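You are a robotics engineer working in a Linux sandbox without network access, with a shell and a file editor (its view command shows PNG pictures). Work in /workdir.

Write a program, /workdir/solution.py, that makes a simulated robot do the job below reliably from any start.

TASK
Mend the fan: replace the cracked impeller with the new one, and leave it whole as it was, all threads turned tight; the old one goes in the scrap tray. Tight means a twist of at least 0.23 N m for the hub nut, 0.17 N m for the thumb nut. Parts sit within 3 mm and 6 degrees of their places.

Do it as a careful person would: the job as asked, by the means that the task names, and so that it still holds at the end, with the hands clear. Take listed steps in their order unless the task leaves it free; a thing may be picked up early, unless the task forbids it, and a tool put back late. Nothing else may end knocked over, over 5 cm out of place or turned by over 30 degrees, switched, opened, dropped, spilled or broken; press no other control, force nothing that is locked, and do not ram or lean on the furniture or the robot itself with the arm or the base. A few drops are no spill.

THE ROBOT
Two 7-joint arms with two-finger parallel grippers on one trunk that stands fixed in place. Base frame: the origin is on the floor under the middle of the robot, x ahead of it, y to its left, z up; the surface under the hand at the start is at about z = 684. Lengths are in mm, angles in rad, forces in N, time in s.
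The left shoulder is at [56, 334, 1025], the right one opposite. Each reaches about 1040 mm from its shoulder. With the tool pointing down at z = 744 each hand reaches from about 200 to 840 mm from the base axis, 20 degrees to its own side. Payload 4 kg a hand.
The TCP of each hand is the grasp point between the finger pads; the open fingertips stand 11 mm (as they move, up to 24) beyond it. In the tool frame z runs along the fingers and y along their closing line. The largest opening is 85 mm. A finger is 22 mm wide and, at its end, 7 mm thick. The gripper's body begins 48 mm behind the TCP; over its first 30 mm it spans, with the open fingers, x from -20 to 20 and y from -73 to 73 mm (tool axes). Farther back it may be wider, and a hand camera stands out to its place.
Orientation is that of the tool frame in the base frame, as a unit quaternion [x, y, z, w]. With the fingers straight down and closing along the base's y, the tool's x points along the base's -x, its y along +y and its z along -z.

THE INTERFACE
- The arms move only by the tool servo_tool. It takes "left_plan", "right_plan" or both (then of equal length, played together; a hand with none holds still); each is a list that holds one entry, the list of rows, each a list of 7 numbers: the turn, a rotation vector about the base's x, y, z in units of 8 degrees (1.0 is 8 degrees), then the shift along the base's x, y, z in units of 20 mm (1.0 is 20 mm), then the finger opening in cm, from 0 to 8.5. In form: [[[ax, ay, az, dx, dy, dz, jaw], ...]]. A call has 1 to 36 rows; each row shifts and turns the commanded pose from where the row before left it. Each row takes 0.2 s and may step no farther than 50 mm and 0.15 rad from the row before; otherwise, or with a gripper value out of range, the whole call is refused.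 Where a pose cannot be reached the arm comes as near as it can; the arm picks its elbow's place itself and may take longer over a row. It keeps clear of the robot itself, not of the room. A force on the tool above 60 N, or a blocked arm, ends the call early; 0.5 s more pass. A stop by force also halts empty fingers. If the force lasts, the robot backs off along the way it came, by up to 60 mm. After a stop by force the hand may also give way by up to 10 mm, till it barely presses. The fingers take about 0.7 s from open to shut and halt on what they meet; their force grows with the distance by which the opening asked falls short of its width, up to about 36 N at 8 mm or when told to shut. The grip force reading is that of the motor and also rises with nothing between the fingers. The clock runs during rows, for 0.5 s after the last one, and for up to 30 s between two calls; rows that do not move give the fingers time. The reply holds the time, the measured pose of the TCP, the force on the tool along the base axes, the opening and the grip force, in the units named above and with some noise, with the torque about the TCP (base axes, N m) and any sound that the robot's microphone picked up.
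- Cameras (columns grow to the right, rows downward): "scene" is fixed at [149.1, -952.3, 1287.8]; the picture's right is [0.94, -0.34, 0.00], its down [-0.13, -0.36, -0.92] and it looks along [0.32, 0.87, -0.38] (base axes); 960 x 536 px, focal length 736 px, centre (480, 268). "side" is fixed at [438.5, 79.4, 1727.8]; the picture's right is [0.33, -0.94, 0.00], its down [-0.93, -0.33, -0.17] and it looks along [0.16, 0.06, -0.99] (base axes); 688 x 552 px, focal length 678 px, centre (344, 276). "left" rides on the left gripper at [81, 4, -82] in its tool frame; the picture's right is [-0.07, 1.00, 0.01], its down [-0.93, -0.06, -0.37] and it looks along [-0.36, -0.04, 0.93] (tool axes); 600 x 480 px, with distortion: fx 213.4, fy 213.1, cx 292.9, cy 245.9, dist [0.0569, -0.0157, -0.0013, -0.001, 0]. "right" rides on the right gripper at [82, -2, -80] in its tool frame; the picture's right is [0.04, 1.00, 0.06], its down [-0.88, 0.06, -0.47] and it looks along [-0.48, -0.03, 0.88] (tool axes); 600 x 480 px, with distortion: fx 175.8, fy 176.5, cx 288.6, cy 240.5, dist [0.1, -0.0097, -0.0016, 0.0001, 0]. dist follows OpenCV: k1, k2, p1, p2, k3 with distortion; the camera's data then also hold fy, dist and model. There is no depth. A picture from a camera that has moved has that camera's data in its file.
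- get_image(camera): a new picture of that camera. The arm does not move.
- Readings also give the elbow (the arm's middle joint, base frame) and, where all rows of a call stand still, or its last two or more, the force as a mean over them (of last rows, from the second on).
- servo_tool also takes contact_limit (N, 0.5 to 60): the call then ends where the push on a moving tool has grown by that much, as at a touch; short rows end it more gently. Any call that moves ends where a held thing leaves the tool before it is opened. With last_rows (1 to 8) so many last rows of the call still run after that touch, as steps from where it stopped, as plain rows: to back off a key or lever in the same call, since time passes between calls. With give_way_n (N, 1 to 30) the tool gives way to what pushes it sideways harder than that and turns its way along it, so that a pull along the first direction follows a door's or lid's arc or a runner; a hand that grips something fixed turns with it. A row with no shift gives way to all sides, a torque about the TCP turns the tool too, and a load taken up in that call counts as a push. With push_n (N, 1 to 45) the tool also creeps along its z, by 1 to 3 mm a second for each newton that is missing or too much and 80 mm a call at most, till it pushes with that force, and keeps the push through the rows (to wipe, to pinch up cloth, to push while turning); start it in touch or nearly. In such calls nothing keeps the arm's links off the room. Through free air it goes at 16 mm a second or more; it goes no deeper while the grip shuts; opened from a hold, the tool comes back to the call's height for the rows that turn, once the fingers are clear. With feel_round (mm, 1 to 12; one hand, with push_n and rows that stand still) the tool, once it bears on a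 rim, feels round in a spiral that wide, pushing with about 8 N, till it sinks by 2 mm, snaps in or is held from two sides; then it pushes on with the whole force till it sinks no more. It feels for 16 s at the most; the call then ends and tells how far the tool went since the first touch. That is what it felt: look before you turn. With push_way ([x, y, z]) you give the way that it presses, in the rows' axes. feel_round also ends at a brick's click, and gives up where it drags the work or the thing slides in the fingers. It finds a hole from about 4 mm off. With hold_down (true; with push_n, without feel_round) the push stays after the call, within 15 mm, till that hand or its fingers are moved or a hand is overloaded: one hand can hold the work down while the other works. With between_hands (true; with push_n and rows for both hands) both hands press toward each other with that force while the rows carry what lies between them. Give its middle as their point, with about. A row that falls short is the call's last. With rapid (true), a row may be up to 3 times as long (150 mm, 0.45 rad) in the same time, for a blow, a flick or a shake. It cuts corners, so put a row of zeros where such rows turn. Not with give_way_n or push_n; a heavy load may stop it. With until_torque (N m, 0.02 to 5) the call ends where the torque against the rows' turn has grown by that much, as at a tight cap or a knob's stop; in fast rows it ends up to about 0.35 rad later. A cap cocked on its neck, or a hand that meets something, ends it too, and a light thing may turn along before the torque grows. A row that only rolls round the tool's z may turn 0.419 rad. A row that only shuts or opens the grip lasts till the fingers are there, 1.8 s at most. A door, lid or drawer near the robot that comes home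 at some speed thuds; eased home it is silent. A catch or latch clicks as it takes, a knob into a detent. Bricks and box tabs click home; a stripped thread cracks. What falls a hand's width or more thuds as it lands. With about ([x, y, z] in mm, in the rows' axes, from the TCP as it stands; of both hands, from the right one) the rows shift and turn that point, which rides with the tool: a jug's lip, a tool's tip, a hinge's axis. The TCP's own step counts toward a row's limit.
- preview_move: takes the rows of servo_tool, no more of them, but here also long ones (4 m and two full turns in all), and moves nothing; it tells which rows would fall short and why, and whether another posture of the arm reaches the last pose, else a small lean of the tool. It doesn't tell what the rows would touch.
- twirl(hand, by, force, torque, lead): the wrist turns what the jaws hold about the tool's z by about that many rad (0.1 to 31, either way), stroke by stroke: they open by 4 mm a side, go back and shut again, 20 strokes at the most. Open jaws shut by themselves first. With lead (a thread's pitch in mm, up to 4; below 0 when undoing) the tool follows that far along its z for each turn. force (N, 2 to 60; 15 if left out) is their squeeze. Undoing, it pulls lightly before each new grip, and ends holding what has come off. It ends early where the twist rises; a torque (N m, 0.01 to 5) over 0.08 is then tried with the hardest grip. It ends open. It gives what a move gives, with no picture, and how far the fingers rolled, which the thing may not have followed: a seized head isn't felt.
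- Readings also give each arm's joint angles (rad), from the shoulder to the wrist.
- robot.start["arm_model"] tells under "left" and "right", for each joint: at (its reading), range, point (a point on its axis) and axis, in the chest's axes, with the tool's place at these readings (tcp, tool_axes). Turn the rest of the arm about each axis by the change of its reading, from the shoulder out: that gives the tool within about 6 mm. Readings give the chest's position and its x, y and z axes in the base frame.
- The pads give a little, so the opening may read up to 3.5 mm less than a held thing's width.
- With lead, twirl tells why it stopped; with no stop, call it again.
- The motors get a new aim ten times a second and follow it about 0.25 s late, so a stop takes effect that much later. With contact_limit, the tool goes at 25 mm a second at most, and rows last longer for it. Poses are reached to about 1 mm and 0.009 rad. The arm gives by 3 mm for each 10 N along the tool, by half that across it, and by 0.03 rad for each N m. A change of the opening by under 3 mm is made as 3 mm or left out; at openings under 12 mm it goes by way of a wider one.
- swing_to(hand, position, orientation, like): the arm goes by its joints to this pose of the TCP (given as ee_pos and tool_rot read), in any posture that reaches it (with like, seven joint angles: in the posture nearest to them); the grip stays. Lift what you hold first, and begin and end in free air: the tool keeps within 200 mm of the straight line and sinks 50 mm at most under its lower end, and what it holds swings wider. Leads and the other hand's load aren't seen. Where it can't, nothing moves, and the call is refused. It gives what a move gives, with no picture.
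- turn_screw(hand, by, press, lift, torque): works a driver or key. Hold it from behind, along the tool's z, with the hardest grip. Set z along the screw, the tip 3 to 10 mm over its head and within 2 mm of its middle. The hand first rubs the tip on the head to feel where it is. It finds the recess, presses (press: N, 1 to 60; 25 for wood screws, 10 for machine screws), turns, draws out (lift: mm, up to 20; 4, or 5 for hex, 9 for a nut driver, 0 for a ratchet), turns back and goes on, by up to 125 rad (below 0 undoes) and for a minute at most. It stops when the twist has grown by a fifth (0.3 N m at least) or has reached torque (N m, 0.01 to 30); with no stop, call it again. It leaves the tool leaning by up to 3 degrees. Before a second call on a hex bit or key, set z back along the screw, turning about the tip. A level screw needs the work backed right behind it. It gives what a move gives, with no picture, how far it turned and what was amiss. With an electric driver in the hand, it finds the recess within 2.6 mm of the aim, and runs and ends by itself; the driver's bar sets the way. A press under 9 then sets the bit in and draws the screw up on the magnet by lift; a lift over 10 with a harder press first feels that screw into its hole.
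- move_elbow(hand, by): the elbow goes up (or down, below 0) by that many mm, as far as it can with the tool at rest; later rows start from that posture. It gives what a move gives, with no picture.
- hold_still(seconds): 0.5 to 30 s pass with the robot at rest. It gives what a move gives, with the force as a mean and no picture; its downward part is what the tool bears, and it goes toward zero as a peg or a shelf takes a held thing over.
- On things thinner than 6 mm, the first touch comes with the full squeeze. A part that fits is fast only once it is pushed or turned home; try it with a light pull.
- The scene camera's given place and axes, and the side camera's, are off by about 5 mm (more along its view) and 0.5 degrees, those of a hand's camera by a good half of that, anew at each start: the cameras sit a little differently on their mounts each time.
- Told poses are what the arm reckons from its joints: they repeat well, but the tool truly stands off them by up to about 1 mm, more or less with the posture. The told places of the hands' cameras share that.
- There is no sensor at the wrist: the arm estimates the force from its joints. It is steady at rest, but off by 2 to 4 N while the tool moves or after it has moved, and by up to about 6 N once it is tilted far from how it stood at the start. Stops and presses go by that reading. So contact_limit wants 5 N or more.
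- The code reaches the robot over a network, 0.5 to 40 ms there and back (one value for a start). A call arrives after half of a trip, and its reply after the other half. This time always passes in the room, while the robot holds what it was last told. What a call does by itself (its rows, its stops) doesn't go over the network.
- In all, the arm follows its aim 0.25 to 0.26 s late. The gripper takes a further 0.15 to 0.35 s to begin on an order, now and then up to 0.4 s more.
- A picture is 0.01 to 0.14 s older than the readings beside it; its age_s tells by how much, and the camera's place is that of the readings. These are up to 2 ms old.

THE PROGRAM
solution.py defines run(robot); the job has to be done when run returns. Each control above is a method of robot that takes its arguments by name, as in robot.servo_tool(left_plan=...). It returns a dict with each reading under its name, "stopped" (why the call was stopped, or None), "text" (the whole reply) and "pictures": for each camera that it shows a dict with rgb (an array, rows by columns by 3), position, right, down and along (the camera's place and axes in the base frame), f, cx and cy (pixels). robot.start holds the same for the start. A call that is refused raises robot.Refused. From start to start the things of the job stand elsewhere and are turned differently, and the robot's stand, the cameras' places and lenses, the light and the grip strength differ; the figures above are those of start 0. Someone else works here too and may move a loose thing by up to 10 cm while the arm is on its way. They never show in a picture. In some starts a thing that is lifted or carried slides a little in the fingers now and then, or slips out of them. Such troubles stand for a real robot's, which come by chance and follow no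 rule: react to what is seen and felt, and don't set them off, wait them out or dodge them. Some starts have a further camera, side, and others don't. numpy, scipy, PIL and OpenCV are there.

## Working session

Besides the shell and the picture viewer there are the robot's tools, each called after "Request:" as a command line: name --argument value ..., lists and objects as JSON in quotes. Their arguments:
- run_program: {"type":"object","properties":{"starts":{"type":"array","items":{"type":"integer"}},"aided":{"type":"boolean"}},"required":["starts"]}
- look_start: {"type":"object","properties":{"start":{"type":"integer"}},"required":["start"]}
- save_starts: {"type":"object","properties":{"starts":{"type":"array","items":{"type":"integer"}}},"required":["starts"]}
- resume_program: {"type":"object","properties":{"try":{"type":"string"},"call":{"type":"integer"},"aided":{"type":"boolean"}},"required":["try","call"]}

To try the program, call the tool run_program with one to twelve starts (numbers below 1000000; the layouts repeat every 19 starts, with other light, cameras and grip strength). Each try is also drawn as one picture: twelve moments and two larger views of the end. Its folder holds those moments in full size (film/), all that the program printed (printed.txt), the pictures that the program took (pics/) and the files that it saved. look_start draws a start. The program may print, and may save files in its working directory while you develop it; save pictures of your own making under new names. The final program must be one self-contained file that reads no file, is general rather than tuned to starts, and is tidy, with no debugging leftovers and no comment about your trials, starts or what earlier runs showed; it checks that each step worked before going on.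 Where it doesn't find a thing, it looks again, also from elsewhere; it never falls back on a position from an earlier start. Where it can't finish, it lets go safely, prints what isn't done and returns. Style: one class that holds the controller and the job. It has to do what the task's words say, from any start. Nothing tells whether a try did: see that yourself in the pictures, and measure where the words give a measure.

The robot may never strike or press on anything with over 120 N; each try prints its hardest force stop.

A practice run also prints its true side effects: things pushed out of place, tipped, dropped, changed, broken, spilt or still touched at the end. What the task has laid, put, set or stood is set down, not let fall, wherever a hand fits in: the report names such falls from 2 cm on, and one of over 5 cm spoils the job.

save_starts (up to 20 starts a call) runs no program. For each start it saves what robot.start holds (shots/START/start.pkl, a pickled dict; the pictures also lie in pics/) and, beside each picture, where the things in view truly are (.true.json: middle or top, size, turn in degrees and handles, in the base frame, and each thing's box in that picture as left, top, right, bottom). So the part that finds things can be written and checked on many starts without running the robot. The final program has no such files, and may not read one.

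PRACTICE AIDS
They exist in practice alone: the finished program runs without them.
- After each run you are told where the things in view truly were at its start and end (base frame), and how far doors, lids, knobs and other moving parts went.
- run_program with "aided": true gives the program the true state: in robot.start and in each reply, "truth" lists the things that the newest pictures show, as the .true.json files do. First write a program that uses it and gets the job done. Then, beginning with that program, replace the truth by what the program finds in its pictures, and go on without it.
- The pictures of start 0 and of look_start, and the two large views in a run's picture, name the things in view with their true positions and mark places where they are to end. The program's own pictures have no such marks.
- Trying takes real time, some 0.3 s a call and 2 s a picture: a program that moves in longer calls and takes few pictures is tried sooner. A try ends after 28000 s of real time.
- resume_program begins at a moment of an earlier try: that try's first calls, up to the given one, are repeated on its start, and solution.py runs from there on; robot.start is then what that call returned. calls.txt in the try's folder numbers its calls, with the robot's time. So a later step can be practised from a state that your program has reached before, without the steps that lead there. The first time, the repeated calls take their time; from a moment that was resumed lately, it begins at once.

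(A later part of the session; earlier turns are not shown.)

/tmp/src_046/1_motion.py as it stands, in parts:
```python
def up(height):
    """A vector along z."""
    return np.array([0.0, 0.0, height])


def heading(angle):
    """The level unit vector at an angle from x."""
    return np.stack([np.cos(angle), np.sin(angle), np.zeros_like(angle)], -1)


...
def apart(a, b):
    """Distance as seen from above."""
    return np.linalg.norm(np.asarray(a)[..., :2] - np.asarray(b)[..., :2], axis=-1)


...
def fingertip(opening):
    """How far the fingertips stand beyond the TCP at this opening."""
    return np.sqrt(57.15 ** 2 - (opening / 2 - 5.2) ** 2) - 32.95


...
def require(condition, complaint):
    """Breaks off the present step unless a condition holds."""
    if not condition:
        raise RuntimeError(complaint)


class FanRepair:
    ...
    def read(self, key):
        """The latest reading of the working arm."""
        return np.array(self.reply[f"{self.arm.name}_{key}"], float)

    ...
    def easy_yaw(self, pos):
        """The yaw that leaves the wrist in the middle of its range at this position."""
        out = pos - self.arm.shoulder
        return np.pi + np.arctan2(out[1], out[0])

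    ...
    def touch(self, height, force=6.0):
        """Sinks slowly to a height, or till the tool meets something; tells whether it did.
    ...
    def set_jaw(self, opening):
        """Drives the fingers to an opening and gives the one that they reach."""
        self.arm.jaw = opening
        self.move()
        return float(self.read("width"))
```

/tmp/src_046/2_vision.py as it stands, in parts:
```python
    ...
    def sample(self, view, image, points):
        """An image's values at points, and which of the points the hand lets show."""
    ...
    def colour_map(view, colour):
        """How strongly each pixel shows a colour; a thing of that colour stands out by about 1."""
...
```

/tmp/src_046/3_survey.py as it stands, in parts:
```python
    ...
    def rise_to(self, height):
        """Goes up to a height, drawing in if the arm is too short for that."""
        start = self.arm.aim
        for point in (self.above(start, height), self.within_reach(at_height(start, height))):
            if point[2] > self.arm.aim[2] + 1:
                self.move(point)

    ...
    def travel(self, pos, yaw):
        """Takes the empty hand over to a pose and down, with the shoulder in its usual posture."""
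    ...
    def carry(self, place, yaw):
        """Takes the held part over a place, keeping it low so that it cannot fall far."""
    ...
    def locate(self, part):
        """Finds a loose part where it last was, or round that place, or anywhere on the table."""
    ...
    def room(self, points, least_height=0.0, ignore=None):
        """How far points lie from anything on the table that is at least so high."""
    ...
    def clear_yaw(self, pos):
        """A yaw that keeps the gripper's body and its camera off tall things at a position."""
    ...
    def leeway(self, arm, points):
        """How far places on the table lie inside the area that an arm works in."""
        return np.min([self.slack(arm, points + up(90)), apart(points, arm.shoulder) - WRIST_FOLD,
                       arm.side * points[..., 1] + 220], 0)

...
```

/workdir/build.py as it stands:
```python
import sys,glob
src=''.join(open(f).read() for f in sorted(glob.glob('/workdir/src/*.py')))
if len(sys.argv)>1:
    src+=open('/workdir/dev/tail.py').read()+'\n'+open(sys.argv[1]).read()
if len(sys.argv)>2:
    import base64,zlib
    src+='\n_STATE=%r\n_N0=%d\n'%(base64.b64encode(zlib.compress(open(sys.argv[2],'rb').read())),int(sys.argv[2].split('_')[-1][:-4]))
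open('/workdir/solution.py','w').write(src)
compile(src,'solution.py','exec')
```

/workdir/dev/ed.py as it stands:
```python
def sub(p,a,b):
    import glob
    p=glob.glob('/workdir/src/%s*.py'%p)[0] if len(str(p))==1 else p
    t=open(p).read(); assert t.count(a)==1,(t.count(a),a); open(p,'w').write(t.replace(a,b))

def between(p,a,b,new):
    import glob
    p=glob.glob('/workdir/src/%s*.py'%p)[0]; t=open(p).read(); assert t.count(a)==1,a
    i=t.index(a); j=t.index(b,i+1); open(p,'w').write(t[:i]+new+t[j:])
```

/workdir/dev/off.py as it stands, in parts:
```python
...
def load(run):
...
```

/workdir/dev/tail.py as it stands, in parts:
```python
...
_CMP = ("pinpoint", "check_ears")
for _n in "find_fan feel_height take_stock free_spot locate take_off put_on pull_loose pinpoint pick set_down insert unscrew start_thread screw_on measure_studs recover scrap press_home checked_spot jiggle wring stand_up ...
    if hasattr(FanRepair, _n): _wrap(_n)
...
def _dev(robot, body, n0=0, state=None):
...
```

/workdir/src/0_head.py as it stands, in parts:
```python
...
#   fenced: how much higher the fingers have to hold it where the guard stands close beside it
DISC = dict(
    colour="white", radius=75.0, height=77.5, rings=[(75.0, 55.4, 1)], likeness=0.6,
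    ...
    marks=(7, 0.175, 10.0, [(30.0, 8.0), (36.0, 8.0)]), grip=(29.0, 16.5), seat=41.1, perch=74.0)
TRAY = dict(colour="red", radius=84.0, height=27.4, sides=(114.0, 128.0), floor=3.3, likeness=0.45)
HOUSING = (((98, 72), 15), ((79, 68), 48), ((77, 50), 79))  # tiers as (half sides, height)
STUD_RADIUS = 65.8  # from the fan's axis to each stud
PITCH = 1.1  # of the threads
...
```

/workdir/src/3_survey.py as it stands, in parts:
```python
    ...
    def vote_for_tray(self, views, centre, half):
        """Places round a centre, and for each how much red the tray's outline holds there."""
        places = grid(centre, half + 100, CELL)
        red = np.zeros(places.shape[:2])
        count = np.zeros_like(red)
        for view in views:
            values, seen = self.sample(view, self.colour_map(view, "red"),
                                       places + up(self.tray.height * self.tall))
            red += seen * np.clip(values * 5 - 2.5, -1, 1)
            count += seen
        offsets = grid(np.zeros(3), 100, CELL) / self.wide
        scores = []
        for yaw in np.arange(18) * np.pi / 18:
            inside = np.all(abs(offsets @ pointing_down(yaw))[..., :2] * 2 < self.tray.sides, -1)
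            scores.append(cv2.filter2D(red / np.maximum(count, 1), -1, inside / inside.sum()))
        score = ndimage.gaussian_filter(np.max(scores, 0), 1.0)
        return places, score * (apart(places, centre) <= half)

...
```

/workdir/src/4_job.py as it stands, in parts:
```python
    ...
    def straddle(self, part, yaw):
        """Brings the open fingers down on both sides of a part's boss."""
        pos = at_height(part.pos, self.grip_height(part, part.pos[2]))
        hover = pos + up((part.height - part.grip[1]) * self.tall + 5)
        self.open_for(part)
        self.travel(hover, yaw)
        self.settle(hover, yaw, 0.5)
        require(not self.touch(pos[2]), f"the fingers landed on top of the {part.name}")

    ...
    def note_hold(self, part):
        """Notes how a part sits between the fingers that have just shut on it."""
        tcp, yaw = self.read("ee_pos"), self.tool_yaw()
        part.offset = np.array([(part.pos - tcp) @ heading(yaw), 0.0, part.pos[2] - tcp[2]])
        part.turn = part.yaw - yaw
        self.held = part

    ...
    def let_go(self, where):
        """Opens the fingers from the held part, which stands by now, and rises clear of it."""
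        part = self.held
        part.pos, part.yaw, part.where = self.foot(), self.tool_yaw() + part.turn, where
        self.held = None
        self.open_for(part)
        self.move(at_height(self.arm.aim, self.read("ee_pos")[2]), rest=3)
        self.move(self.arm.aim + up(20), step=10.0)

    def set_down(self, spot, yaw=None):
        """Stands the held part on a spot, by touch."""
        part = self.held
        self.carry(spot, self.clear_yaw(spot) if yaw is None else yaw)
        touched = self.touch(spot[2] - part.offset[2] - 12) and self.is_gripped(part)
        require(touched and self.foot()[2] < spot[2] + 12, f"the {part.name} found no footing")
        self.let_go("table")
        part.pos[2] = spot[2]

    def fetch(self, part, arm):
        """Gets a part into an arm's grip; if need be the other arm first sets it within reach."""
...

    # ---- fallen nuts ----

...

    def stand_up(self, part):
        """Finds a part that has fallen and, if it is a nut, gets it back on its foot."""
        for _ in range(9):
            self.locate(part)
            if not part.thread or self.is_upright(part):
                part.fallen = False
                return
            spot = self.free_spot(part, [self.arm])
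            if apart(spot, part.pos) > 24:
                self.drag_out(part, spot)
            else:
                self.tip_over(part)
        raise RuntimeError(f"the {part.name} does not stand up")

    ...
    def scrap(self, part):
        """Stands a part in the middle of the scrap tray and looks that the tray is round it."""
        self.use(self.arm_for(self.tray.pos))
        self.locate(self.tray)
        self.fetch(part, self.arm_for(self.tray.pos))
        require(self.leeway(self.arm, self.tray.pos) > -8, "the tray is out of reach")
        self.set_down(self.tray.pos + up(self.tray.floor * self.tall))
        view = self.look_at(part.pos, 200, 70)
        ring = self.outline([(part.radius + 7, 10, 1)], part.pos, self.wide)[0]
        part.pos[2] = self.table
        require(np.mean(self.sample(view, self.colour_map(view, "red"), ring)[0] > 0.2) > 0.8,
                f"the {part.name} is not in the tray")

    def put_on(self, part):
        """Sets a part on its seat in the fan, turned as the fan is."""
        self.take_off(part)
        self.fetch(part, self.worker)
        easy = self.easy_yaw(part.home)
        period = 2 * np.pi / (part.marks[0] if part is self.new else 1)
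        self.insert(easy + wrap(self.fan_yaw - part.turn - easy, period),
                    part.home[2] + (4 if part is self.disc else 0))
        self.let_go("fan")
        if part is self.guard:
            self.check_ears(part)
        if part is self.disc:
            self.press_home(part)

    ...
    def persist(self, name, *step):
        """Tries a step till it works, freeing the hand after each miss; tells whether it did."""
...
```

Request:
run_program --starts '[196,197,198,199,200,201,202,203,204,205,206,207]' --aided true

```text
start 196: the program ran to its end; ended at 1454 s after 776 calls; force stops 0; side effects: none; picture: runs/048_start196/film.png
truly, at the start (base frame, mm): new impeller middle [628.0, 253.0, 711.0], turned -160.0 degrees; finger guard middle [630.0, -54.0, 774.0], turned -95.0 degrees; hub nut middle [630.0, -54.0, 767.0], turned -95.0 degrees; thumb nut middle [635.0, 10.0, 767.0], turned -95.0 degrees; thumb nut middle [624.0, -117.0, 767.0], turned -95.0 degrees; front disc middle [630.0, -54.0, 780.0], turned -95.0 degrees; cracked impeller middle [631.0, -54.0, 749.0], turned -95.0 degrees; scrap tray top [657.0, -339.0, 703.0], turned -102.0 degrees; scrap tray middle [657.0, -339.0, 712.0], turned -102.0 degrees
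truly, at the end (base frame, mm): new impeller middle [630.0, -54.0, 749.0], turned -146.0 degrees; finger guard middle [630.0, -54.0, 774.0], turned -94.0 degrees; hub nut middle [630.0, -54.0, 767.0], turned -12.0 degrees; thumb nut middle [624.0, -117.0, 767.0], turned -120.0 degrees; front disc middle [630.0, -54.0, 780.0], turned -95.0 degrees; cracked impeller middle [659.0, -337.0, 714.0], turned -121.0 degrees; scrap tray top [657.0, -339.0, 703.0], turned -102.0 degrees
Trouble when trying to fit the front disc: the right arm was stopped: stopped in row 1 (right hand): the held thing left the tool; the commanded pose is now the measured one
The fan is mended.

start 197: the program ran to its end; ended at 1509 s after 795 calls; force stops 0; side effects: none; picture: runs/048_start197/film.png
truly, at the start (base frame, mm): new impeller middle [708.0, 284.0, 716.0], turned 82.0 degrees; finger guard middle [560.0, -67.0, 790.0], turned -92.0 degrees; hub nut middle [560.0, -67.0, 782.0], turned -92.0 degrees; thumb nut middle [562.0, -3.0, 782.0], turned -92.0 degrees; thumb nut middle [558.0, -130.0, 782.0], turned -92.0 degrees; front disc middle [560.0, -67.0, 797.0], turned -92.0 degrees; cracked impeller middle [561.0, -67.0, 761.0], turned -92.0 degrees; scrap tray top [586.0, -438.0, 708.0], turned -85.0 degrees
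truly, at the end (base frame, mm): new impeller middle [561.0, -66.0, 761.0], turned -41.0 degrees; finger guard middle [561.0, -67.0, 790.0], turned -91.0 degrees; hub nut middle [560.0, -67.0, 782.0], turned 75.0 degrees; thumb nut middle [562.0, -3.0, 782.0], turned -73.0 degrees; thumb nut middle [558.0, -130.0, 782.0], turned -73.0 degrees; front disc middle [560.0, -67.0, 797.0], turned -92.0 degrees; cracked impeller middle [587.0, -441.0, 720.0], turned -132.0 degrees; scrap tray top [586.0, -438.0, 708.0], turned -85.0 degrees; scrap tray middle [586.0, -438.0, 718.0], turned -85.0 degrees
Trouble when trying to fit the guard: the guard did not go onto its seat
Trouble when trying to fit the guard: the fingers missed the guard
The fan is mended.

start 198: the program ran to its end; ended at 1400 s after 753 calls; force stops 0; side effects: none; picture: runs/048_start198/film.png
truly, at the start (base frame, mm): new impeller middle [632.0, -314.0, 728.0], turned -3.0 degrees; finger guard middle [571.0, -91.0, 803.0], turned -92.0 degrees; hub nut middle [571.0, -91.0, 795.0], turned -92.0 degrees; thumb nut middle [573.0, -23.0, 795.0], turned -92.0 degrees; thumb nut middle [569.0, -159.0, 795.0], turned -92.0 degrees; front disc middle [571.0, -91.0, 810.0], turned -92.0 degrees; cracked impeller middle [572.0, -91.0, 773.0], turned -92.0 degrees; scrap tray top [530.0, 151.0, 718.0], turned 23.0 degrees; scrap tray middle [530.0, 151.0, 730.0], turned 23.0 degrees
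truly, at the end (base frame, mm): new impeller middle [571.0, -90.0, 773.0], turned 12.0 degrees; finger guard middle [570.0, -91.0, 803.0], turned -92.0 degrees; hub nut middle [571.0, -91.0, 795.0], turned -122.0 degrees; thumb nut middle [573.0, -23.0, 795.0], turned 78.0 degrees; thumb nut middle [569.0, -159.0, 795.0], turned 100.0 degrees; front disc middle [571.0, -91.0, 810.0], turned -92.0 degrees; cracked impeller middle [532.0, 154.0, 732.0], turned -73.0 degrees; scrap tray top [530.0, 151.0, 718.0], turned 23.0 degrees
Trouble when trying to take the thumb nut off: the right arm was stopped: stopped in row 6 (right hand): the held thing left the tool; the commanded pose is now the measured one
Trouble when trying to take the hub nut off: the right arm was stopped: stopped in row 4 (right hand): the held thing left the tool; the commanded pose is now the measured one
Trouble when trying to fit the hub nut: the fingers missed the hub nut
Trouble when trying to fit the thumb nut: the right arm was stopped: stopped in row 3 (right hand): the held thing left the tool; the commanded pose is now the measured one
The fan is mended.

start 199: the program ran to its end; ended at 1322 s after 695 calls; force stops 0; side effects: none; picture: runs/048_start199/film.png
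truly, at the start (base frame, mm): new impeller middle [565.0, -403.0, 799.0], turned 141.0 degrees; finger guard middle [671.0, -136.0, 881.0], turned -95.0 degrees; hub nut middle [671.0, -136.0, 871.0], turned -95.0 degrees; thumb nut middle [678.0, -65.0, 871.0], turned -95.0 degrees; thumb nut middle [665.0, -207.0, 871.0], turned -95.0 degrees; front disc middle [671.0, -136.0, 888.0], turned -95.0 degrees; cracked impeller middle [672.0, -136.0, 848.0], turned -95.0 degrees; scrap tray top [671.0, 78.0, 789.0], turned -117.0 degrees; scrap tray middle [671.0, 78.0, 801.0], turned -117.0 degrees
truly, at the end (base frame, mm): new impeller middle [671.0, -137.0, 848.0], turned 162.0 degrees; finger guard middle [672.0, -135.0, 881.0], turned -95.0 degrees; hub nut middle [671.0, -136.0, 871.0], turned -131.0 degrees; thumb nut middle [665.0, -207.0, 871.0], turned -132.0 degrees; front disc middle [671.0, -136.0, 888.0], turned -95.0 degrees; cracked impeller middle [667.0, 77.0, 803.0], turned 2.0 degrees; scrap tray top [671.0, 78.0, 789.0], turned -117.0 degrees
Trouble when trying to fit the thumb nut: the fingers missed the thumb nut
The fan is mended.

start 200: the program ran to its end; ended at 1318 s after 725 calls; force stops 0; side effects: none; picture: runs/048_start200/film.png
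truly, at the start (base frame, mm): new impeller middle [526.0, -432.0, 665.0], turned -93.0 degrees; finger guard middle [520.0, -95.0, 726.0], turned -92.0 degrees; hub nut middle [520.0, -95.0, 719.0], turned -92.0 degrees; thumb nut middle [523.0, -33.0, 719.0], turned -92.0 degrees; thumb nut middle [518.0, -158.0, 719.0], turned -92.0 degrees; front disc middle [520.0, -95.0, 732.0], turned -92.0 degrees; cracked impeller middle [521.0, -95.0, 702.0], turned -92.0 degrees; scrap tray top [399.0, 276.0, 657.0], turned -12.0 degrees; leaflet middle [795.0, -96.0, 769.0], turned -106.0 degrees; scrap tray middle [399.0, 276.0, 666.0], turned -12.0 degrees
truly, at the end (base frame, mm): new impeller middle [521.0, -95.0, 702.0], turned -41.0 degrees; finger guard middle [521.0, -95.0, 726.0], turned -92.0 degrees; hub nut middle [520.0, -95.0, 719.0], turned 108.0 degrees; thumb nut middle [518.0, -158.0, 719.0], turned 50.0 degrees; front disc middle [520.0, -95.0, 732.0], turned -92.0 degrees; cracked impeller middle [402.0, 278.0, 668.0], turned 19.0 degrees; scrap tray top [399.0, 276.0, 657.0], turned -12.0 degrees; scrap tray middle [399.0, 276.0, 666.0], turned -12.0 degrees
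The fan is mended.

start 201: the program ran to its end; ended at 1164 s after 622 calls; force stops 0; side effects: none; picture: runs/048_start201/film.png
truly, at the start (base frame, mm): new impeller middle [456.0, -267.0, 818.0], turned -45.0 degrees; finger guard middle [572.0, 52.0, 896.0], turned -93.0 degrees; hub nut middle [572.0, 52.0, 887.0], turned -93.0 degrees; thumb nut middle [576.0, 120.0, 887.0], turned -93.0 degrees; thumb nut middle [567.0, -17.0, 887.0], turned -93.0 degrees; front disc middle [572.0, 52.0, 903.0], turned -93.0 degrees; cracked impeller middle [573.0, 52.0, 865.0], turned -93.0 degrees; scrap tray top [664.0, 237.0, 808.0], turned -16.0 degrees
truly, at the end (base frame, mm): new impeller middle [571.0, 50.0, 865.0], turned 164.0 degrees; finger guard middle [572.0, 53.0, 896.0], turned -93.0 degrees; hub nut middle [572.0, 52.0, 887.0], turned 127.0 degrees; thumb nut middle [576.0, 120.0, 887.0], turned 111.0 degrees; thumb nut middle [567.0, -17.0, 887.0], turned 120.0 degrees; front disc middle [572.0, 52.0, 903.0], turned -93.0 degrees; cracked impeller middle [664.0, 236.0, 822.0], turned -74.0 degrees; scrap tray top [664.0, 237.0, 808.0], turned -16.0 degrees
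The fan is mended.

start 202: the program ran to its end; ended at 1188 s after 641 calls; force stops 0; side effects: none; picture: runs/048_start202/film.png
truly, at the start (base frame, mm): new impeller middle [426.0, -5.0, 757.0], turned -105.0 degrees; finger guard middle [563.0, -96.0, 827.0], turned -91.0 degrees; hub nut middle [563.0, -96.0, 819.0], turned -91.0 degrees; thumb nut middle [564.0, -34.0, 819.0], turned -91.0 degrees; thumb nut middle [562.0, -158.0, 819.0], turned -91.0 degrees; front disc middle [563.0, -96.0, 833.0], turned -91.0 degrees; cracked impeller middle [564.0, -96.0, 799.0], turned -91.0 degrees; scrap tray top [588.0, -281.0, 748.0], turned -126.0 degrees; scrap tray middle [588.0, -281.0, 759.0], turned -126.0 degrees
truly, at the end (base frame, mm): new impeller middle [564.0, -96.0, 799.0], turned -143.0 degrees; finger guard middle [563.0, -95.0, 827.0], turned -91.0 degrees; hub nut middle [563.0, -96.0, 819.0], turned 20.0 degrees; thumb nut middle [564.0, -34.0, 819.0], turned 11.0 degrees; thumb nut middle [562.0, -158.0, 819.0], turned 13.0 degrees; front disc middle [563.0, -96.0, 833.0], turned -91.0 degrees; cracked impeller middle [589.0, -280.0, 761.0], turned -111.0 degrees; scrap tray top [588.0, -281.0, 748.0], turned -126.0 degrees; scrap tray middle [588.0, -281.0, 759.0], turned -126.0 degrees
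The fan is mended.

start 203: the program ran to its end; ended at 1281 s after 688 calls; force stops 0; side effects: none; picture: runs/048_start203/film.png
truly, at the start (base frame, mm): new impeller middle [523.0, -357.0, 631.0], turned -128.0 degrees; finger guard middle [601.0, -1.0, 694.0], turned -91.0 degrees; hub nut middle [601.0, -1.0, 686.0], turned -91.0 degrees; thumb nut middle [603.0, 64.0, 687.0], turned -91.0 degrees; thumb nut middle [600.0, -67.0, 687.0], turned -91.0 degrees; front disc middle [601.0, -1.0, 699.0], turned -91.0 degrees; cracked impeller middle [602.0, -1.0, 669.0], turned -91.0 degrees; scrap tray top [541.0, 364.0, 623.0], turned -52.0 degrees; scrap tray middle [541.0, 364.0, 632.0], turned -52.0 degrees; leaflet middle [895.0, 59.0, 737.0], turned -73.0 degrees
truly, at the end (base frame, mm): new impeller middle [602.0, -2.0, 669.0], turned -89.0 degrees; finger guard middle [601.0, 0.0, 694.0], turned -92.0 degrees; hub nut middle [601.0, -1.0, 686.0], turned -110.0 degrees; thumb nut middle [603.0, 64.0, 687.0], turned -129.0 degrees; thumb nut middle [600.0, -67.0, 687.0], turned -117.0 degrees; front disc middle [601.0, -1.0, 699.0], turned -91.0 degrees; cracked impeller middle [539.0, 368.0, 634.0], turned 34.0 degrees; scrap tray top [541.0, 364.0, 623.0], turned -52.0 degrees; scrap tray middle [541.0, 364.0, 632.0], turned -52.0 degrees
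The fan is mended.

start 204: the program ran to its end; ended at 1353 s after 713 calls; force stops 0; side effects: none; picture: runs/048_start204/film.png
truly, at the start (base frame, mm): new impeller middle [568.0, 248.0, 815.0], turned -24.0 degrees; finger guard middle [543.0, 88.0, 889.0], turned -84.0 degrees; hub nut middle [543.0, 88.0, 881.0], turned -84.0 degrees; thumb nut middle [536.0, 157.0, 881.0], turned -84.0 degrees; thumb nut middle [551.0, 19.0, 881.0], turned -84.0 degrees; front disc middle [543.0, 88.0, 896.0], turned -84.0 degrees; cracked impeller middle [544.0, 88.0, 859.0], turned -84.0 degrees; scrap tray top [678.0, -232.0, 806.0], turned -70.0 degrees
truly, at the end (base frame, mm): new impeller middle [544.0, 87.0, 859.0], turned -135.0 degrees; finger guard middle [542.0, 88.0, 889.0], turned -84.0 degrees; hub nut middle [543.0, 88.0, 881.0], turned 172.0 degrees; thumb nut middle [536.0, 157.0, 881.0], turned 171.0 degrees; thumb nut middle [551.0, 19.0, 881.0], turned 179.0 degrees; front disc middle [543.0, 88.0, 896.0], turned -84.0 degrees; cracked impeller middle [684.0, -234.0, 819.0], turned 166.0 degrees; scrap tray top [678.0, -232.0, 806.0], turned -70.0 degrees
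The fan is mended.

start 205: the program ran to its end; ended at 1147 s after 648 calls; force stops 0; side effects: none; picture: runs/048_start205/film.png
truly, at the start (base frame, mm): new impeller middle [627.0, -147.0, 666.0], turned 52.0 degrees; finger guard middle [589.0, 109.0, 733.0], turned -86.0 degrees; hub nut middle [589.0, 109.0, 725.0], turned -86.0 degrees; thumb nut middle [585.0, 175.0, 725.0], turned -86.0 degrees; thumb nut middle [594.0, 43.0, 725.0], turned -86.0 degrees; front disc middle [589.0, 109.0, 739.0], turned -86.0 degrees; cracked impeller middle [590.0, 109.0, 706.0], turned -86.0 degrees; scrap tray top [603.0, 328.0, 658.0], turned -114.0 degrees; scrap tray middle [603.0, 328.0, 667.0], turned -114.0 degrees
truly, at the end (base frame, mm): new impeller middle [589.0, 110.0, 706.0], turned 16.0 degrees; finger guard middle [590.0, 109.0, 733.0], turned -86.0 degrees; hub nut middle [589.0, 109.0, 725.0], turned 153.0 degrees; thumb nut middle [594.0, 43.0, 725.0], turned 165.0 degrees; front disc middle [589.0, 109.0, 739.0], turned -86.0 degrees; cracked impeller middle [606.0, 329.0, 669.0], turned -63.0 degrees; scrap tray top [603.0, 328.0, 658.0], turned -114.0 degrees; scrap tray middle [603.0, 328.0, 667.0], turned -114.0 degrees
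The fan is mended.

start 206: the program ran to its end; ended at 750 s after 437 calls; force stops 0; side effects: none; picture: runs/048_start206/film.png
truly, at the start (base frame, mm): new impeller middle [577.0, 214.0, 702.0], turned 94.0 degrees; finger guard middle [614.0, 36.0, 766.0], turned -91.0 degrees; thumb nut middle [615.0, 99.0, 759.0], turned -91.0 degrees; thumb nut middle [614.0, -27.0, 759.0], turned -91.0 degrees; front disc middle [614.0, 36.0, 772.0], turned -91.0 degrees; cracked impeller middle [615.0, 36.0, 740.0], turned -91.0 degrees; scrap tray top [455.0, -137.0, 694.0], turned -73.0 degrees; scrap tray middle [455.0, -137.0, 703.0], turned -73.0 degrees; leaflet middle [836.0, -82.0, 803.0], turned -90.0 degrees
truly, at the end (base frame, mm): new impeller middle [577.0, 214.0, 702.0], turned 94.0 degrees; finger guard middle [377.0, 225.0, 708.0], turned -81.0 degrees; hub nut middle [497.0, 251.0, 697.0], turned 140.0 degrees; thumb nut middle [664.0, 212.0, 697.0], turned 138.0 degrees; thumb nut middle [492.0, 196.0, 697.0], turned 148.0 degrees; front disc middle [436.0, 52.0, 727.0], turned -111.0 degrees; cracked impeller middle [547.0, -108.0, 702.0], turned 5.0 degrees; scrap tray top [455.0, -138.0, 694.0], turned -73.0 degrees
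Trouble when trying to put the cracked impeller in the tray: the left arm was stopped: stopped in row 7 (left hand): the held thing left the tool; the commanded pose is now the measured one
Trouble when trying to put the cracked impeller in the tray: the fingers landed on top of the cracked impeller
Trouble when trying to put the cracked impeller in the tray: the fingers landed on top of the cracked impeller
Trouble when trying to put the cracked impeller in the tray: the fingers landed on top of the cracked impeller
Trouble when trying to put the cracked impeller in the tray: the fingers landed on top of the cracked impeller
Trouble when trying to put the cracked impeller in the tray: the fingers landed on top of the cracked impeller
Not done: put the cracked impeller in the tray; fit the new impeller; fit the hub nut; fit the guard; fit the thumb nut; fit the thumb nut; fit the front disc

start 207: the program ran to its end; ended at 1352 s after 734 calls; force stops 0; side effects: none; picture: runs/048_start207/film.png
truly, at the start (base frame, mm): new impeller middle [526.0, 390.0, 752.0], turned -120.0 degrees; finger guard middle [570.0, 93.0, 820.0], turned -84.0 degrees; thumb nut middle [563.0, 160.0, 812.0], turned -84.0 degrees; thumb nut middle [577.0, 26.0, 812.0], turned -84.0 degrees; front disc middle [570.0, 93.0, 826.0], turned -84.0 degrees; cracked impeller middle [571.0, 93.0, 793.0], turned -84.0 degrees; scrap tray top [600.0, -147.0, 744.0], turned -127.0 degrees; scrap tray middle [600.0, -147.0, 754.0], turned -127.0 degrees
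truly, at the end (base frame, mm): new impeller middle [570.0, 92.0, 793.0], turned -136.0 degrees; finger guard middle [570.0, 94.0, 820.0], turned -84.0 degrees; thumb nut middle [563.0, 160.0, 812.0], turned -148.0 degrees; thumb nut middle [577.0, 26.0, 812.0], turned 176.0 degrees; front disc middle [570.0, 93.0, 826.0], turned -84.0 degrees; cracked impeller middle [601.0, -146.0, 755.0], turned 88.0 degrees; scrap tray top [601.0, -147.0, 744.0], turned -127.0 degrees
Trouble when trying to fit the thumb nut: the fingers missed the thumb nut
The fan is mended.
```

```bash
cd /workdir && n=$(grep -n "> scrap" runs/048_start206/log.txt | head -1 | cut -d: -f1); tail -n +$n runs/048_start206/log.txt | grep -v "vote\|look_round\|< pin" | sed 's/  */ /g; s/j7.*j123 \[[^]]*\]//; s/servo //' | cut -c1-140 | sed -n '18,78p'; ls runs/048_start206/pics | tail -n 34 | grep png | tr '\n' ' '; ls runs/048_start206/*.pkl | tail -9 | tr '\n' ' '
```

```text
 #274 546s l [613.4 35.7 779.8] yaw 152.2 F [ 0.6 -0.8 0.2] Mz 0.02 w 39.2 0.1  
 #275 547s l [614. 36.5 779.7] yaw 152.2 F [ 0.6 -0.8 0.4] Mz 0.07 w 39.2 0.0  
 #276 549s l [614.3 36.1 767.4] yaw 152.2 F [ 0.5 -0.7 1.4] Mz 0.07 w 39.2 0.1  {'contact_limit': 6.0} 
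 #277 550s l [614.5 36. 768.7] yaw 152.2 F [ 1.1 -0.9 1.5] Mz 0.07 w 27.2 87.6  
 #278 552s l [614.1 36.3 773.1] yaw 152.1 F [-0.1 -0.5 3.3] Mz 0.04 w 27.2 87.3  {'contact_limit': 12} TOUCH
 HELD cracked impeller [ 1.2 -0.5 -0.4] tilt 0 yaw -91.0
> wring [6.000] #278
 #279 554s l [613.7 35.9 774. ] yaw -162.2 F [ 2. -2.5 -8.3] Mz 0.06 w 27.2 88.2  
 HELD cracked impeller [ 1.6 1.2 -0.3] tilt 1 yaw -45.0
 #280 556s l [614.7 35.9 777.2] yaw 106.1 F [ 0.2 -0.9 0.9] Mz 0.01 w 27.2 88.0  
 HELD cracked impeller [ 0.4 -1.3 -0.5] tilt 0 yaw -137.0
 #281 558s l [613.8 36.1 776.8] yaw 151.8 F [ 0.9 -2.5 -6.7] Mz -0.06 w 27.2 87.4  
 HELD cracked impeller [ 1.5 -0.3 -0.1] tilt 0 yaw -91.0
 #282 559s l [613.8 36.1 776.8] yaw 151.8 F [-1.1 -1.2 -1.8] Mz -0.04 w 27.2 87.5  {'contact_limit': 12} TOUCH
 HELD cracked impeller [ 1.5 -0.3 -0.1] tilt 0 yaw -91.0
> wring [6.000] #282
 #283 561s l [614.2 35.4 783.5] yaw -162.1 F [ 0.6 -1.7 -1.7] Mz 0.1 w 27.2 87.7  
 HELD cracked impeller [1.1 0.7 0.2] tilt 1 yaw -45.0
 #284 564s l [613.8 36.2 787.6] yaw 106.2 F [ 0.3 -1.7 -6.9] Mz -0.04 w 27.2 88.0  
 HELD cracked impeller [ 1.3 -0.6 -0.9] tilt 0 yaw -136.0
 #285 566s l [614. 35.5 794.4] yaw 151.9 F [0.7 0.1 0.4] Mz -0.12 w 27.2 87.4  
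 HELD cracked impeller [ 1.3 0.3 -0.7] tilt 1 yaw -91.0
 #286 567s l [613.9 35.7 806. ] yaw 151.8 F [ 0.1 -0.1 -0.8] Mz -0.02 w 27.2 87.6  {'contact_limit': 12} 
 HELD cracked impeller [ 1.4 0.1 -0.3] tilt 1 yaw -91.0
> set_down [[ 454. -136.5 693.2]] #286
 #287 568s l [614. 35.3 818.8] yaw 151.8 F [ 1. -0.7 0. ] Mz 0.1 w 27.2 87.7  
 HELD cracked impeller [ 1.3 -0.5 -0.1] tilt 0 yaw -91.0
 #288 570s l [515.8 -70.3 807.4] yaw 151.8 F [ 0.6 -0.9 1.3] Mz 0.01 w 0.0 62.5  stopped in row 7 (left hand): the held thing left the tool;
 HELD cracked impeller [ 23.5 -32.9 -86.7] tilt 160 yaw 7.0
!! set_down RuntimeError('the left arm was stopped: stopped in row 7 (left hand): the held thing left the tool; the commanded pose is now th
!! scrap RuntimeError('the left arm was stopped: stopped in row 7 (left hand): the held thing left the tool; the commanded pose is now the m
> recover [False] #288
 #289 571s l [515.8 -70.3 807.5] yaw 151.8 F [ 0.4 -0.7 1. ] Mz 0.01 w 0.0 63.1  
 HELD cracked impeller [ 23.5 -32.9 -86.8] tilt 160 yaw 7.0
 #290 572s l [515.8 -70.3 807.5] yaw 151.8 F [ 0.5 -0.7 1. ] Mz 0.01 w 6.1 0.0  
> untangle [] #290
 #291 574s l [515.7 -70.8 843.3] yaw 151.8 F [ 0.3 0.1 -0.5] Mz 0.0 w 6.1 0.1  
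 #292 574s l [515.9 -70.7 843.1] yaw 151.8 F [ 0.3 -1.2 0. ] Mz -0.04 w 6.1 0.1  
 #293 576s l [515.9 -70.4 925.4] yaw 151.8 F [ 0.9 -1. 0.4] Mz -0.04 w 6.1 0.1  
 #294 578s l swing [429.6 270.2 964.8] yaw -179.8 F [ 2. -0.9 -0.5] Mz 0.09 w 6.1 0.1  {'position': [430.0, 270.0, 965.0370621035954]} 
> stand_up [cracked impeller] #294
> locate [cracked impeller] #294
 #295 582s l [467.9 -25.5 887.6] yaw 138.5 F [ 0.4 0.5 -0.3] Mz -0.09 w 6.1 0.0  
 #296 584s l [467.1 -26.4 886.6] yaw 138.5 F [-0.1 -0.5 0.5] Mz -0.04 w 85.1 0.0  
 #297 PIC
> pinpoint [cracked impeller,[515.5 -70.1 690. ]] #297
 #298 586s l [453.4 -14. 801.8] yaw 138.5 F [0.9 0.1 0.4] Mz -0.12 w 85.1 0.2  
 #299 586s l [453.5 -13.6 802. ] yaw 138.5 F [ 1. -0.2 0.4] Mz -0.15 w 85.1 0.0  
 #300 PIC
 CMP cracked impeller [515.5 -70.1 690. ] err [-23.5 32.9 9. ] yaw -91.2 7.0 tilt 160
 #301 588s l [467.2 -25.7 886.8] yaw 138.5 F [-0.1 0.1 -0.1] Mz -0.03 w 85.1 0.0  
 #302 589s l [467.9 -25.8 886.7] yaw 138.5 F [-0.5 -0.6 0.3] Mz 0.01 w 85.1 0.0  
 #303 PIC
> pinpoint [cracked impeller,[ 539.5 -103.1 690. ]] #303
 #304 590s l [478. -45.7 801.8] yaw 137.5 F [ 0.4 -0.5 1.5] Mz -0.06 w 85.1 0.0  
 #305 591s l [478. -45.5 801.9] yaw 137.5 F [ 0.5 -0.1 1.4] Mz -0.05 w 85.1 0.1  
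 #306 PIC
 CMP cracked impeller [ 536.7 -102.7 690. ] err [-2.3 0.3 9. ] yaw -115.1 7.0 tilt 160
> scrap [cracked impeller] #306
> locate [scrap tray] #306
 #307 592s l [413.1 -85.4 887.3] yaw 130.1 F [ 0. -0.4 0.5] Mz 0.1 w 85.1 0.1  
362_left.png 380_left.png 383_left.png 386_left.png 389_left.png 407_left.png 410_left.png 413_left.png 416_left.png 432_left.png 435_left.png 438_left.png 441_left.png 458_left.png 461_left.png 464_left.png 467_left.png runs/048_start206/state_215.pkl runs/048_start206/state_261.pkl runs/048_start206/state_294.pkl runs/048_start206/state_306.pkl runs/048_start206/state_332.pkl runs/048_start206/state_358.pkl runs/048_start206/state_382.pkl runs/048_start206/state_407.pkl runs/048_start206/views.pkl 
```

```bash
cd /workdir && python3 - <<'EOF'
import pickle,cv2,numpy as np
f=open('runs/048_start206/views.pkl','rb'); V={}
while True:
    try: n,d=pickle.load(f); V[n]=d
    except EOFError: break
ks=[306,max(V)]
ims=[cv2.imdecode(np.frombuffer(V[k]['png'],np.uint8),1)[:330,80:520,::-1] for k in ks]
cv2.imwrite('/tmp/a.png',np.hstack(ims))
for k in sorted(V):
    if k>=300: print(k,[(t['centre'],t['tilt'],t['foot_top_z']) for t in V[k]['truth'] if 'cracked' in t['name']],end='; ') if k in (306,ks[1]) else 0
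EOF
grep "TOUCH" runs/048_start206/log.txt | tail -10 | sed 's/  */ /g' | cut -c1-60; grep END runs/048_start206/log.txt | cut -c1-90; grep -h "CMP" runs/0[2-4]*/log.txt | grep -v "nut" | grep -v "tilt [0-3]$" | sed 's/  */ /g' | cut -c1-120 | awk '{print $2,$3,$NF}' | sort | uniq -c
```

```text
306 [([539.0, -103.0, 705.0], 160, [681.0, 730.0])]; 419 [];  #325 610s l servo [ 538.7 -101.5 734.7] yaw 103.2 F [ 0.5 -
 #326 612s l servo [ 538.6 -101.4 734.7] yaw 103.2 F [ 0.5 -
 #351 643s l servo [ 545.4 -103.9 734.7] yaw 103.9 F [1.7 0.
 #352 644s l servo [ 545.1 -104.1 734.7] yaw 103.9 F [1.4 0.
 #375 672s l servo [ 545.3 -104.5 734.7] yaw 115.6 F [ 0.9 -
 #376 673s l servo [ 545.9 -105. 734.8] yaw 115.6 F [0.6 0.6
 #400 702s l servo [ 546.5 -106.1 734.6] yaw 115.4 F [ 1.4 -
 #401 704s l servo [ 546.5 -106.1 734.6] yaw 115.4 F [ 0.7 -
 #429 737s l servo [ 546.9 -107.2 734.9] yaw 115.2 F [ 1.2 -
 #430 739s l servo [ 546.2 -107.1 734.7] yaw 115.2 F [0.5 0.
END table 690.0370621035954 wide 0.9615020962392424 tall 0.9488409272581938 fan [613.9  35
      3 cracked impeller 160
      2 cracked impeller 180
```

View /tmp/a.png

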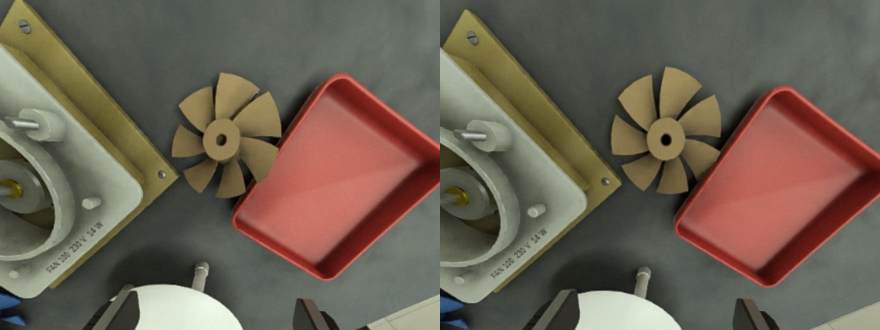

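```bash
cd /workdir && cp -r src /tmp/src_048 && cat > /tmp/e.py <<'EOF'
exec(open('/workdir/dev/ed.py').read())
sub(4, '''        require(not self.touch(pos[2]), f"the fingers landed on top of the {part.name}")''',
'''        part.tilted = self.touch(pos[2])
        require(not part.tilted, f"the fingers landed on top of the {part.name}")''')
sub(4, '''        self.locate(self.tray)
        self.fetch(part''', '''        self.locate(self.tray)
        if part.where == "table" and part.tilted:
            return self.scrap_upturned(part)
        self.fetch(part''')
sub(4, '''    def put_on(self, part):''', '''    def scrap_upturned(self, part):
        """Lays an impeller that has fallen on its boss in the tray, unless it lies there."""
        self.locate(part)
        if apart(part.pos, self.tray.pos) > self.tray.play:
            require(self.leeway(self.arm, self.tray.pos) > -8, "the tray is out of reach")
            self.seize_rim(part)
            self.carry(self.tray.pos, self.clear_yaw(self.tray.pos))
            self.touch(self.table - part.offset[2])
            self.held, part.pos = None, self.tray.pos
            self.set_jaw(85.0)
            self.locate(self.tray)
            self.locate(part)
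        require(apart(part.pos, self.tray.pos) <= self.tray.play,
                f"the {part.name} is not in the tray")

    def put_on(self, part):''')
sub(4, '''    def stand_up(self, part):''', '''    def seize_rim(self, impeller):
        """Grips an impeller by its rim, off its middle since it is wider than the fingers open."""
        aside = 11 + np.sqrt(max((impeller.radius * self.wide + 3) ** 2 - 42.5 ** 2, 0.0))
        yaws = self.easy_yaw(impeller.pos) + np.linspace(-2.4, 2.4, 25)
        grips = impeller.pos + aside * heading(yaws) + up(5 + fingertip(75.0))
        best = np.min([self.room(grips + side * 50 * heading(yaws + np.pi / 2), ignore=impeller)
                       for side in (1, -1)], 0).argmax()
        self.arm.jaw = 85.0
        self.travel(grips[best] + up(40), yaws[best])
        self.touch(grips[best][2])
        require(self.set_jaw(0.0) > 40, f"the fingers missed the fallen {impeller.name}")
        self.note_hold(impeller)

    def stand_up(self, part):''')
sub(4, '# ---- fallen nuts ----', '# ---- fallen parts ----')
sub(0, '''TRAY = dict(colour="red", radius=84.0, height=27.4, sides=(114.0, 128.0), floor=3.3, likeness=0.45)''',
'''TRAY = dict(
    colour="red", radius=84.0, height=27.4, sides=(114.0, 128.0), floor=3.3, likeness=0.45,
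    play=26.0)''')
sub(0, '''DISC = dict(''', '''#   play: how far off the tray's middle an impeller can lie on its floor
DISC = dict(''')
sub('/workdir/dev/tail.py', 'check_ears untangle"', 'check_ears untangle seize_rim"')
EOF
python3 /tmp/e.py; cat > dev/x_res.py <<'EOF'
def run(robot):
    def body(J):
        print(J.persist("scrap", J.scrap, J.old))
    def body2(J):
        J.tray.play = 26.0
        body(J)
    _dev(robot, body2, _N0, _STATE)
EOF
python3 build.py dev/x_res.py runs/048_start206/state_306.pkl
```

```text
(no output)
```

Request:
resume_program --try "048_start206" --call 306 --aided true

```text
start 206: the program ran to its end; ended at 951 s after 311 calls; force stops 0; side effects: none; picture: runs/049_start206/film.png
truly, at the start (base frame, mm): new impeller middle [577.0, 214.0, 702.0], turned 94.0 degrees; finger guard middle [614.0, 36.0, 766.0], turned -91.0 degrees; thumb nut middle [615.0, 99.0, 759.0], turned -91.0 degrees; thumb nut middle [614.0, -27.0, 759.0], turned -91.0 degrees; front disc middle [614.0, 36.0, 772.0], turned -91.0 degrees; cracked impeller middle [615.0, 36.0, 740.0], turned -91.0 degrees; scrap tray top [455.0, -137.0, 694.0], turned -73.0 degrees; scrap tray middle [455.0, -137.0, 703.0], turned -73.0 degrees; leaflet middle [836.0, -82.0, 803.0], turned -90.0 degrees
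truly, at the end (base frame, mm): new impeller middle [577.0, 214.0, 702.0], turned 94.0 degrees; finger guard middle [377.0, 225.0, 708.0], turned -81.0 degrees; hub nut middle [497.0, 251.0, 697.0], turned 140.0 degrees; thumb nut middle [664.0, 212.0, 697.0], turned 138.0 degrees; thumb nut middle [492.0, 196.0, 697.0], turned 148.0 degrees; front disc middle [436.0, 52.0, 727.0], turned -111.0 degrees; cracked impeller middle [455.0, -143.0, 705.0], turned 64.0 degrees; scrap tray top [444.0, -133.0, 694.0], turned -74.0 degrees
Trouble when trying to scrap: the fingers landed on top of the cracked impeller
Trouble when trying to scrap: the scrap tray is nowhere to be seen
Trouble when trying to scrap: the scrap tray is nowhere to be seen
Trouble when trying to scrap: the scrap tray is nowhere to be seen
Trouble when trying to scrap: the scrap tray is nowhere to be seen
Trouble when trying to scrap: the scrap tray is nowhere to be seen
False
```

```bash
cd /workdir && d=$(ls -d runs/049_*); n=$(grep -n "> seize" $d/log.txt | head -1 | cut -d: -f1); tail -n +$((n-1)) $d/log.txt | grep -v "vote\|look_round\|pinp\|PIC" | sed 's/  */ /g; s/j7.*j123 \[[^]]*\]//; s/servo //; s/contact_limit/cl/' | cut -c1-120 | head -32
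```

```text
 CMP cracked impeller [ 544.7 -103.7 690. ] err [0.7 1.3 0. ] yaw -114.3 6.0 tilt 180
> seize_rim [cracked impeller] #344
 #345 634s l [477.1 -43.7 803.4] yaw 138.1 F [ 0.6 -0.7 0.3] Mz -0.08 w 85.1 0.1  
 #346 637s l [557.4 -83.6 803.4] yaw 58.0 F [ 0.6 -0.6 0.3] Mz -0.02 w 85.1 0.1  
 #347 640s l [556.9 -83.8 749.4] yaw 58.2 F [ 0.4 -0.2 0.1] Mz 0.05 w 85.1 0.1  {'cl': 20} 
 #348 644s l [557.1 -83.7 709.6] yaw 58.2 F [ 0.2 -0.5 0.3] Mz 0.09 w 85.1 0.0  {'cl': 6.0} 
 #349 646s l [557.1 -83.7 711.5] yaw 58.2 F [ 1.1 -1.6 3.3] Mz -0.05 w 65.3 74.8  
 #350 647s l [555.8 -84.1 799.8] yaw 58.2 F [ 0. -1.4 -0.7] Mz -0.04 w 64.8 73.2  
 HELD cracked impeller [-5.4 -5.9 -1.3] tilt 178 yaw -4.0
 #351 649s l [ 438.4 -118.3 750.8] yaw 58.2 F [ 1.4 -0.5 0.5] Mz -0.06 w 64.8 72.5  
 HELD cracked impeller [-6. -5.7 -1.3] tilt 178 yaw -4.0
 #352 651s l [ 438.5 -119.2 751.6] yaw 130.5 F [ 0.7 -0.1 0.4] Mz -0.02 w 64.8 72.5  
 HELD cracked impeller [ 4.3 -7.9 -1.1] tilt 178 yaw 69.0
 #353 655s l [ 439. -119.5 714.8] yaw 130.3 F [-0.2 0.5 4.6] Mz 0.0 w 64.8 72.9  {'cl': 6.0} 
 HELD cracked impeller [ 3.8 -7.6 -1.3] tilt 178 yaw 69.0
 #354 657s l [ 438.6 -118.9 712.4] yaw 130.3 F [ 0.5 -0.6 0.1] Mz 0.02 w 85.1 0.2  
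> locate [scrap tray] #354
 #355 658s l [ 438.9 -118.3 803.6] yaw 130.3 F [ 0.9 -0.4 -0.8] Mz -0.03 w 85.1 0.0  
 #356 659s l [412.6 -86.3 888.7] yaw 130.3 F [ 0.1 -0.4 0.5] Mz 0.08 w 85.1 0.1  
 #357 660s l [413. -86.4 888.2] yaw 130.3 F [ 0.1 -0.4 0.4] Mz 0.08 w 85.1 0.0  
 #359 661s l [402.8 -74.6 854.3] yaw 130.3 F [ 1.7 -1.3 -0.4] Mz 0.05 w 85.1 0.0  
 #360 662s l [402.8 -74.6 854.2] yaw 130.3 F [ 1.8 -1.4 -0.2] Mz 0.05 w 85.1 0.1  
 CMP scrap tray [ 454. -136.5 690. ] err [10. -3.5 0. ] yaw 0.0 -74.0 tilt 0
 #362 663s l [412.9 -85.7 888.1] yaw 130.2 F [ 1.1 -0.6 0.3] Mz -0.03 w 85.1 0.0  
 #363 664s l [412.5 -85.9 888. ] yaw 130.3 F [ 1. -0.5 0.4] Mz -0.04 w 85.1 0.0  
 #365 665s l [405.6 27.8 888.7] yaw 138.7 F [ 1.4 -0.9 0.7] Mz -0.14 w 85.1 0.0  
 #366 666s l [405.5 27.3 888.2] yaw 138.6 F [ 1.5 -0.7 0.1] Mz -0.13 w 85.1 0.0  
 #368 668s l [302.2 -79.8 888.1] yaw 120.7 F [ 1.5 0.2 -0.2] Mz 0.07 w 85.1 0.1  
 #369 669s l [302.2 -79.7 888.6] yaw 120.8 F [ 0.9 0.2 -0.4] Mz 0.08 w 85.1 0.1  
 #371 671s l [ 419.5 -201.9 887.6] yaw 124.1 F [ 1.2 -0.2 0.2] Mz 0.02 w 85.1 0.1  
 #372 672s l [ 419. -202. 887.8] yaw 124.1 F [ 0.9 -0.5 -0.4] Mz 0.08 w 85.1 0.2  
 #374 673s l [526.4 -91.5 888.4] yaw 137.9 F [ 0.4 -1. 0.2] Mz 0.08 w 85.1 0.1  
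```

```bash
cd /workdir && cat > /tmp/e.py <<'EOF'
exec(open('/workdir/dev/ed.py').read())
sub(3, '''            values, seen = self.sample(view, self.colour_map(view, "red"),
                                       places + up(self.tray.height * self.tall))
            red += seen * np.clip(values * 5 - 2.5, -1, 1)''', '''            scrap = self.colour_map(view, self.old.colour) > 0.2
            redness = np.where(scrap, 0.5, self.colour_map(view, "red"))
            values, seen = self.sample(view, redness, places + up(self.tray.height * self.tall))
            red += seen * np.clip(values * 5 - 2.5, -1, 1)''')
sub(3, '''"""Places round a centre, and for each how much red the tray's outline holds there."""''',
 '''"""Places round a centre, and how red the tray's outline is at each, leaving out scrap."""''')
sub(4, '''            self.held, part.pos = None, self.tray.pos
            self.set_jaw(85.0)
''', '''            part.pos = self.tray.pos
            self.ease_open()
            self.rise_to(self.arm.aim[2] + 30)
''')
sub(4, '''        self.held = None
        self.set_jaw(min(float(self.read("width")) + 6.5, 85.0))
''', '''        self.ease_open()
''')
sub(4, '''    def set_down(self''', '''    def ease_open(self):
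        """Opens the fingers just enough to free whatever is between them."""
        self.held = None
        self.set_jaw(min(float(self.read("width")) + 6.5, 85.0))

    def set_down(self''')
EOF
python3 /tmp/e.py; awk 'length>100{print FILENAME": "FNR}' src/*.py; python3 build.py dev/x_res.py runs/048_start206/state_306.pkl
```

```text
(no output)
```

Request:
resume_program --try "048_start206" --call 306 --aided true

```text
start 206: the program ran to its end; ended at 722 s after 119 calls; force stops 0; side effects: none; picture: runs/050_start206/film.png
truly, at the start (base frame, mm): new impeller middle [577.0, 214.0, 702.0], turned 94.0 degrees; finger guard middle [614.0, 36.0, 766.0], turned -91.0 degrees; thumb nut middle [615.0, 99.0, 759.0], turned -91.0 degrees; thumb nut middle [614.0, -27.0, 759.0], turned -91.0 degrees; front disc middle [614.0, 36.0, 772.0], turned -91.0 degrees; cracked impeller middle [615.0, 36.0, 740.0], turned -91.0 degrees; scrap tray top [455.0, -137.0, 694.0], turned -73.0 degrees; scrap tray middle [455.0, -137.0, 703.0], turned -73.0 degrees; leaflet middle [836.0, -82.0, 803.0], turned -90.0 degrees
truly, at the end (base frame, mm): 
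Trouble when trying to scrap: the fingers landed on top of the cracked impeller
True
```

```bash
cd /workdir && d=$(ls -d runs/050_*); grep "vote red \[ 4[45]\|vote brown\|CMP\|HELD" $d/log.txt | sed 's/  */ /g' | cut -c1-100 | tail -14; grep -n "> scrap" runs/047_start192/log.txt runs/047_start185/log.txt; grep -h END runs/047_start192/log.txt | cut -c1-70
```

```text
 vote brown [ 442. -129. 690.] 0.59
 vote brown [ 448. -130.5 690. ] 0.41
 vote red [ 454. -148.5 690. ] 0.51
 vote brown [ 253.5 -350. 690. ] 0.10
 vote red [ 458. -144.5 690. ] 0.20
 vote red [ 458. -144.5 690. ] 0.20
 vote brown [ 794. -276.5 690. ] 0.17
 vote red [ 450. -136.5 690. ] 0.39
 vote red [ 450. -136.5 690. ] 0.39
 vote brown [ 448.5 -130. 690. ] 0.67
 vote brown [ 448.5 -130. 690. ] 0.53
 vote brown [ 448.5 -130. 690. ] 0.59
 vote brown [ 447. -130. 690.] 0.58
 vote brown [ 448.5 -130. 690. ] 0.54
runs/047_start192/log.txt:431:> scrap [cracked impeller]  #280
runs/047_start185/log.txt:466:> scrap [cracked impeller]  #298
END table 825.9370621035954 wide 1.1199708289404655 tall 1.09512390087
```

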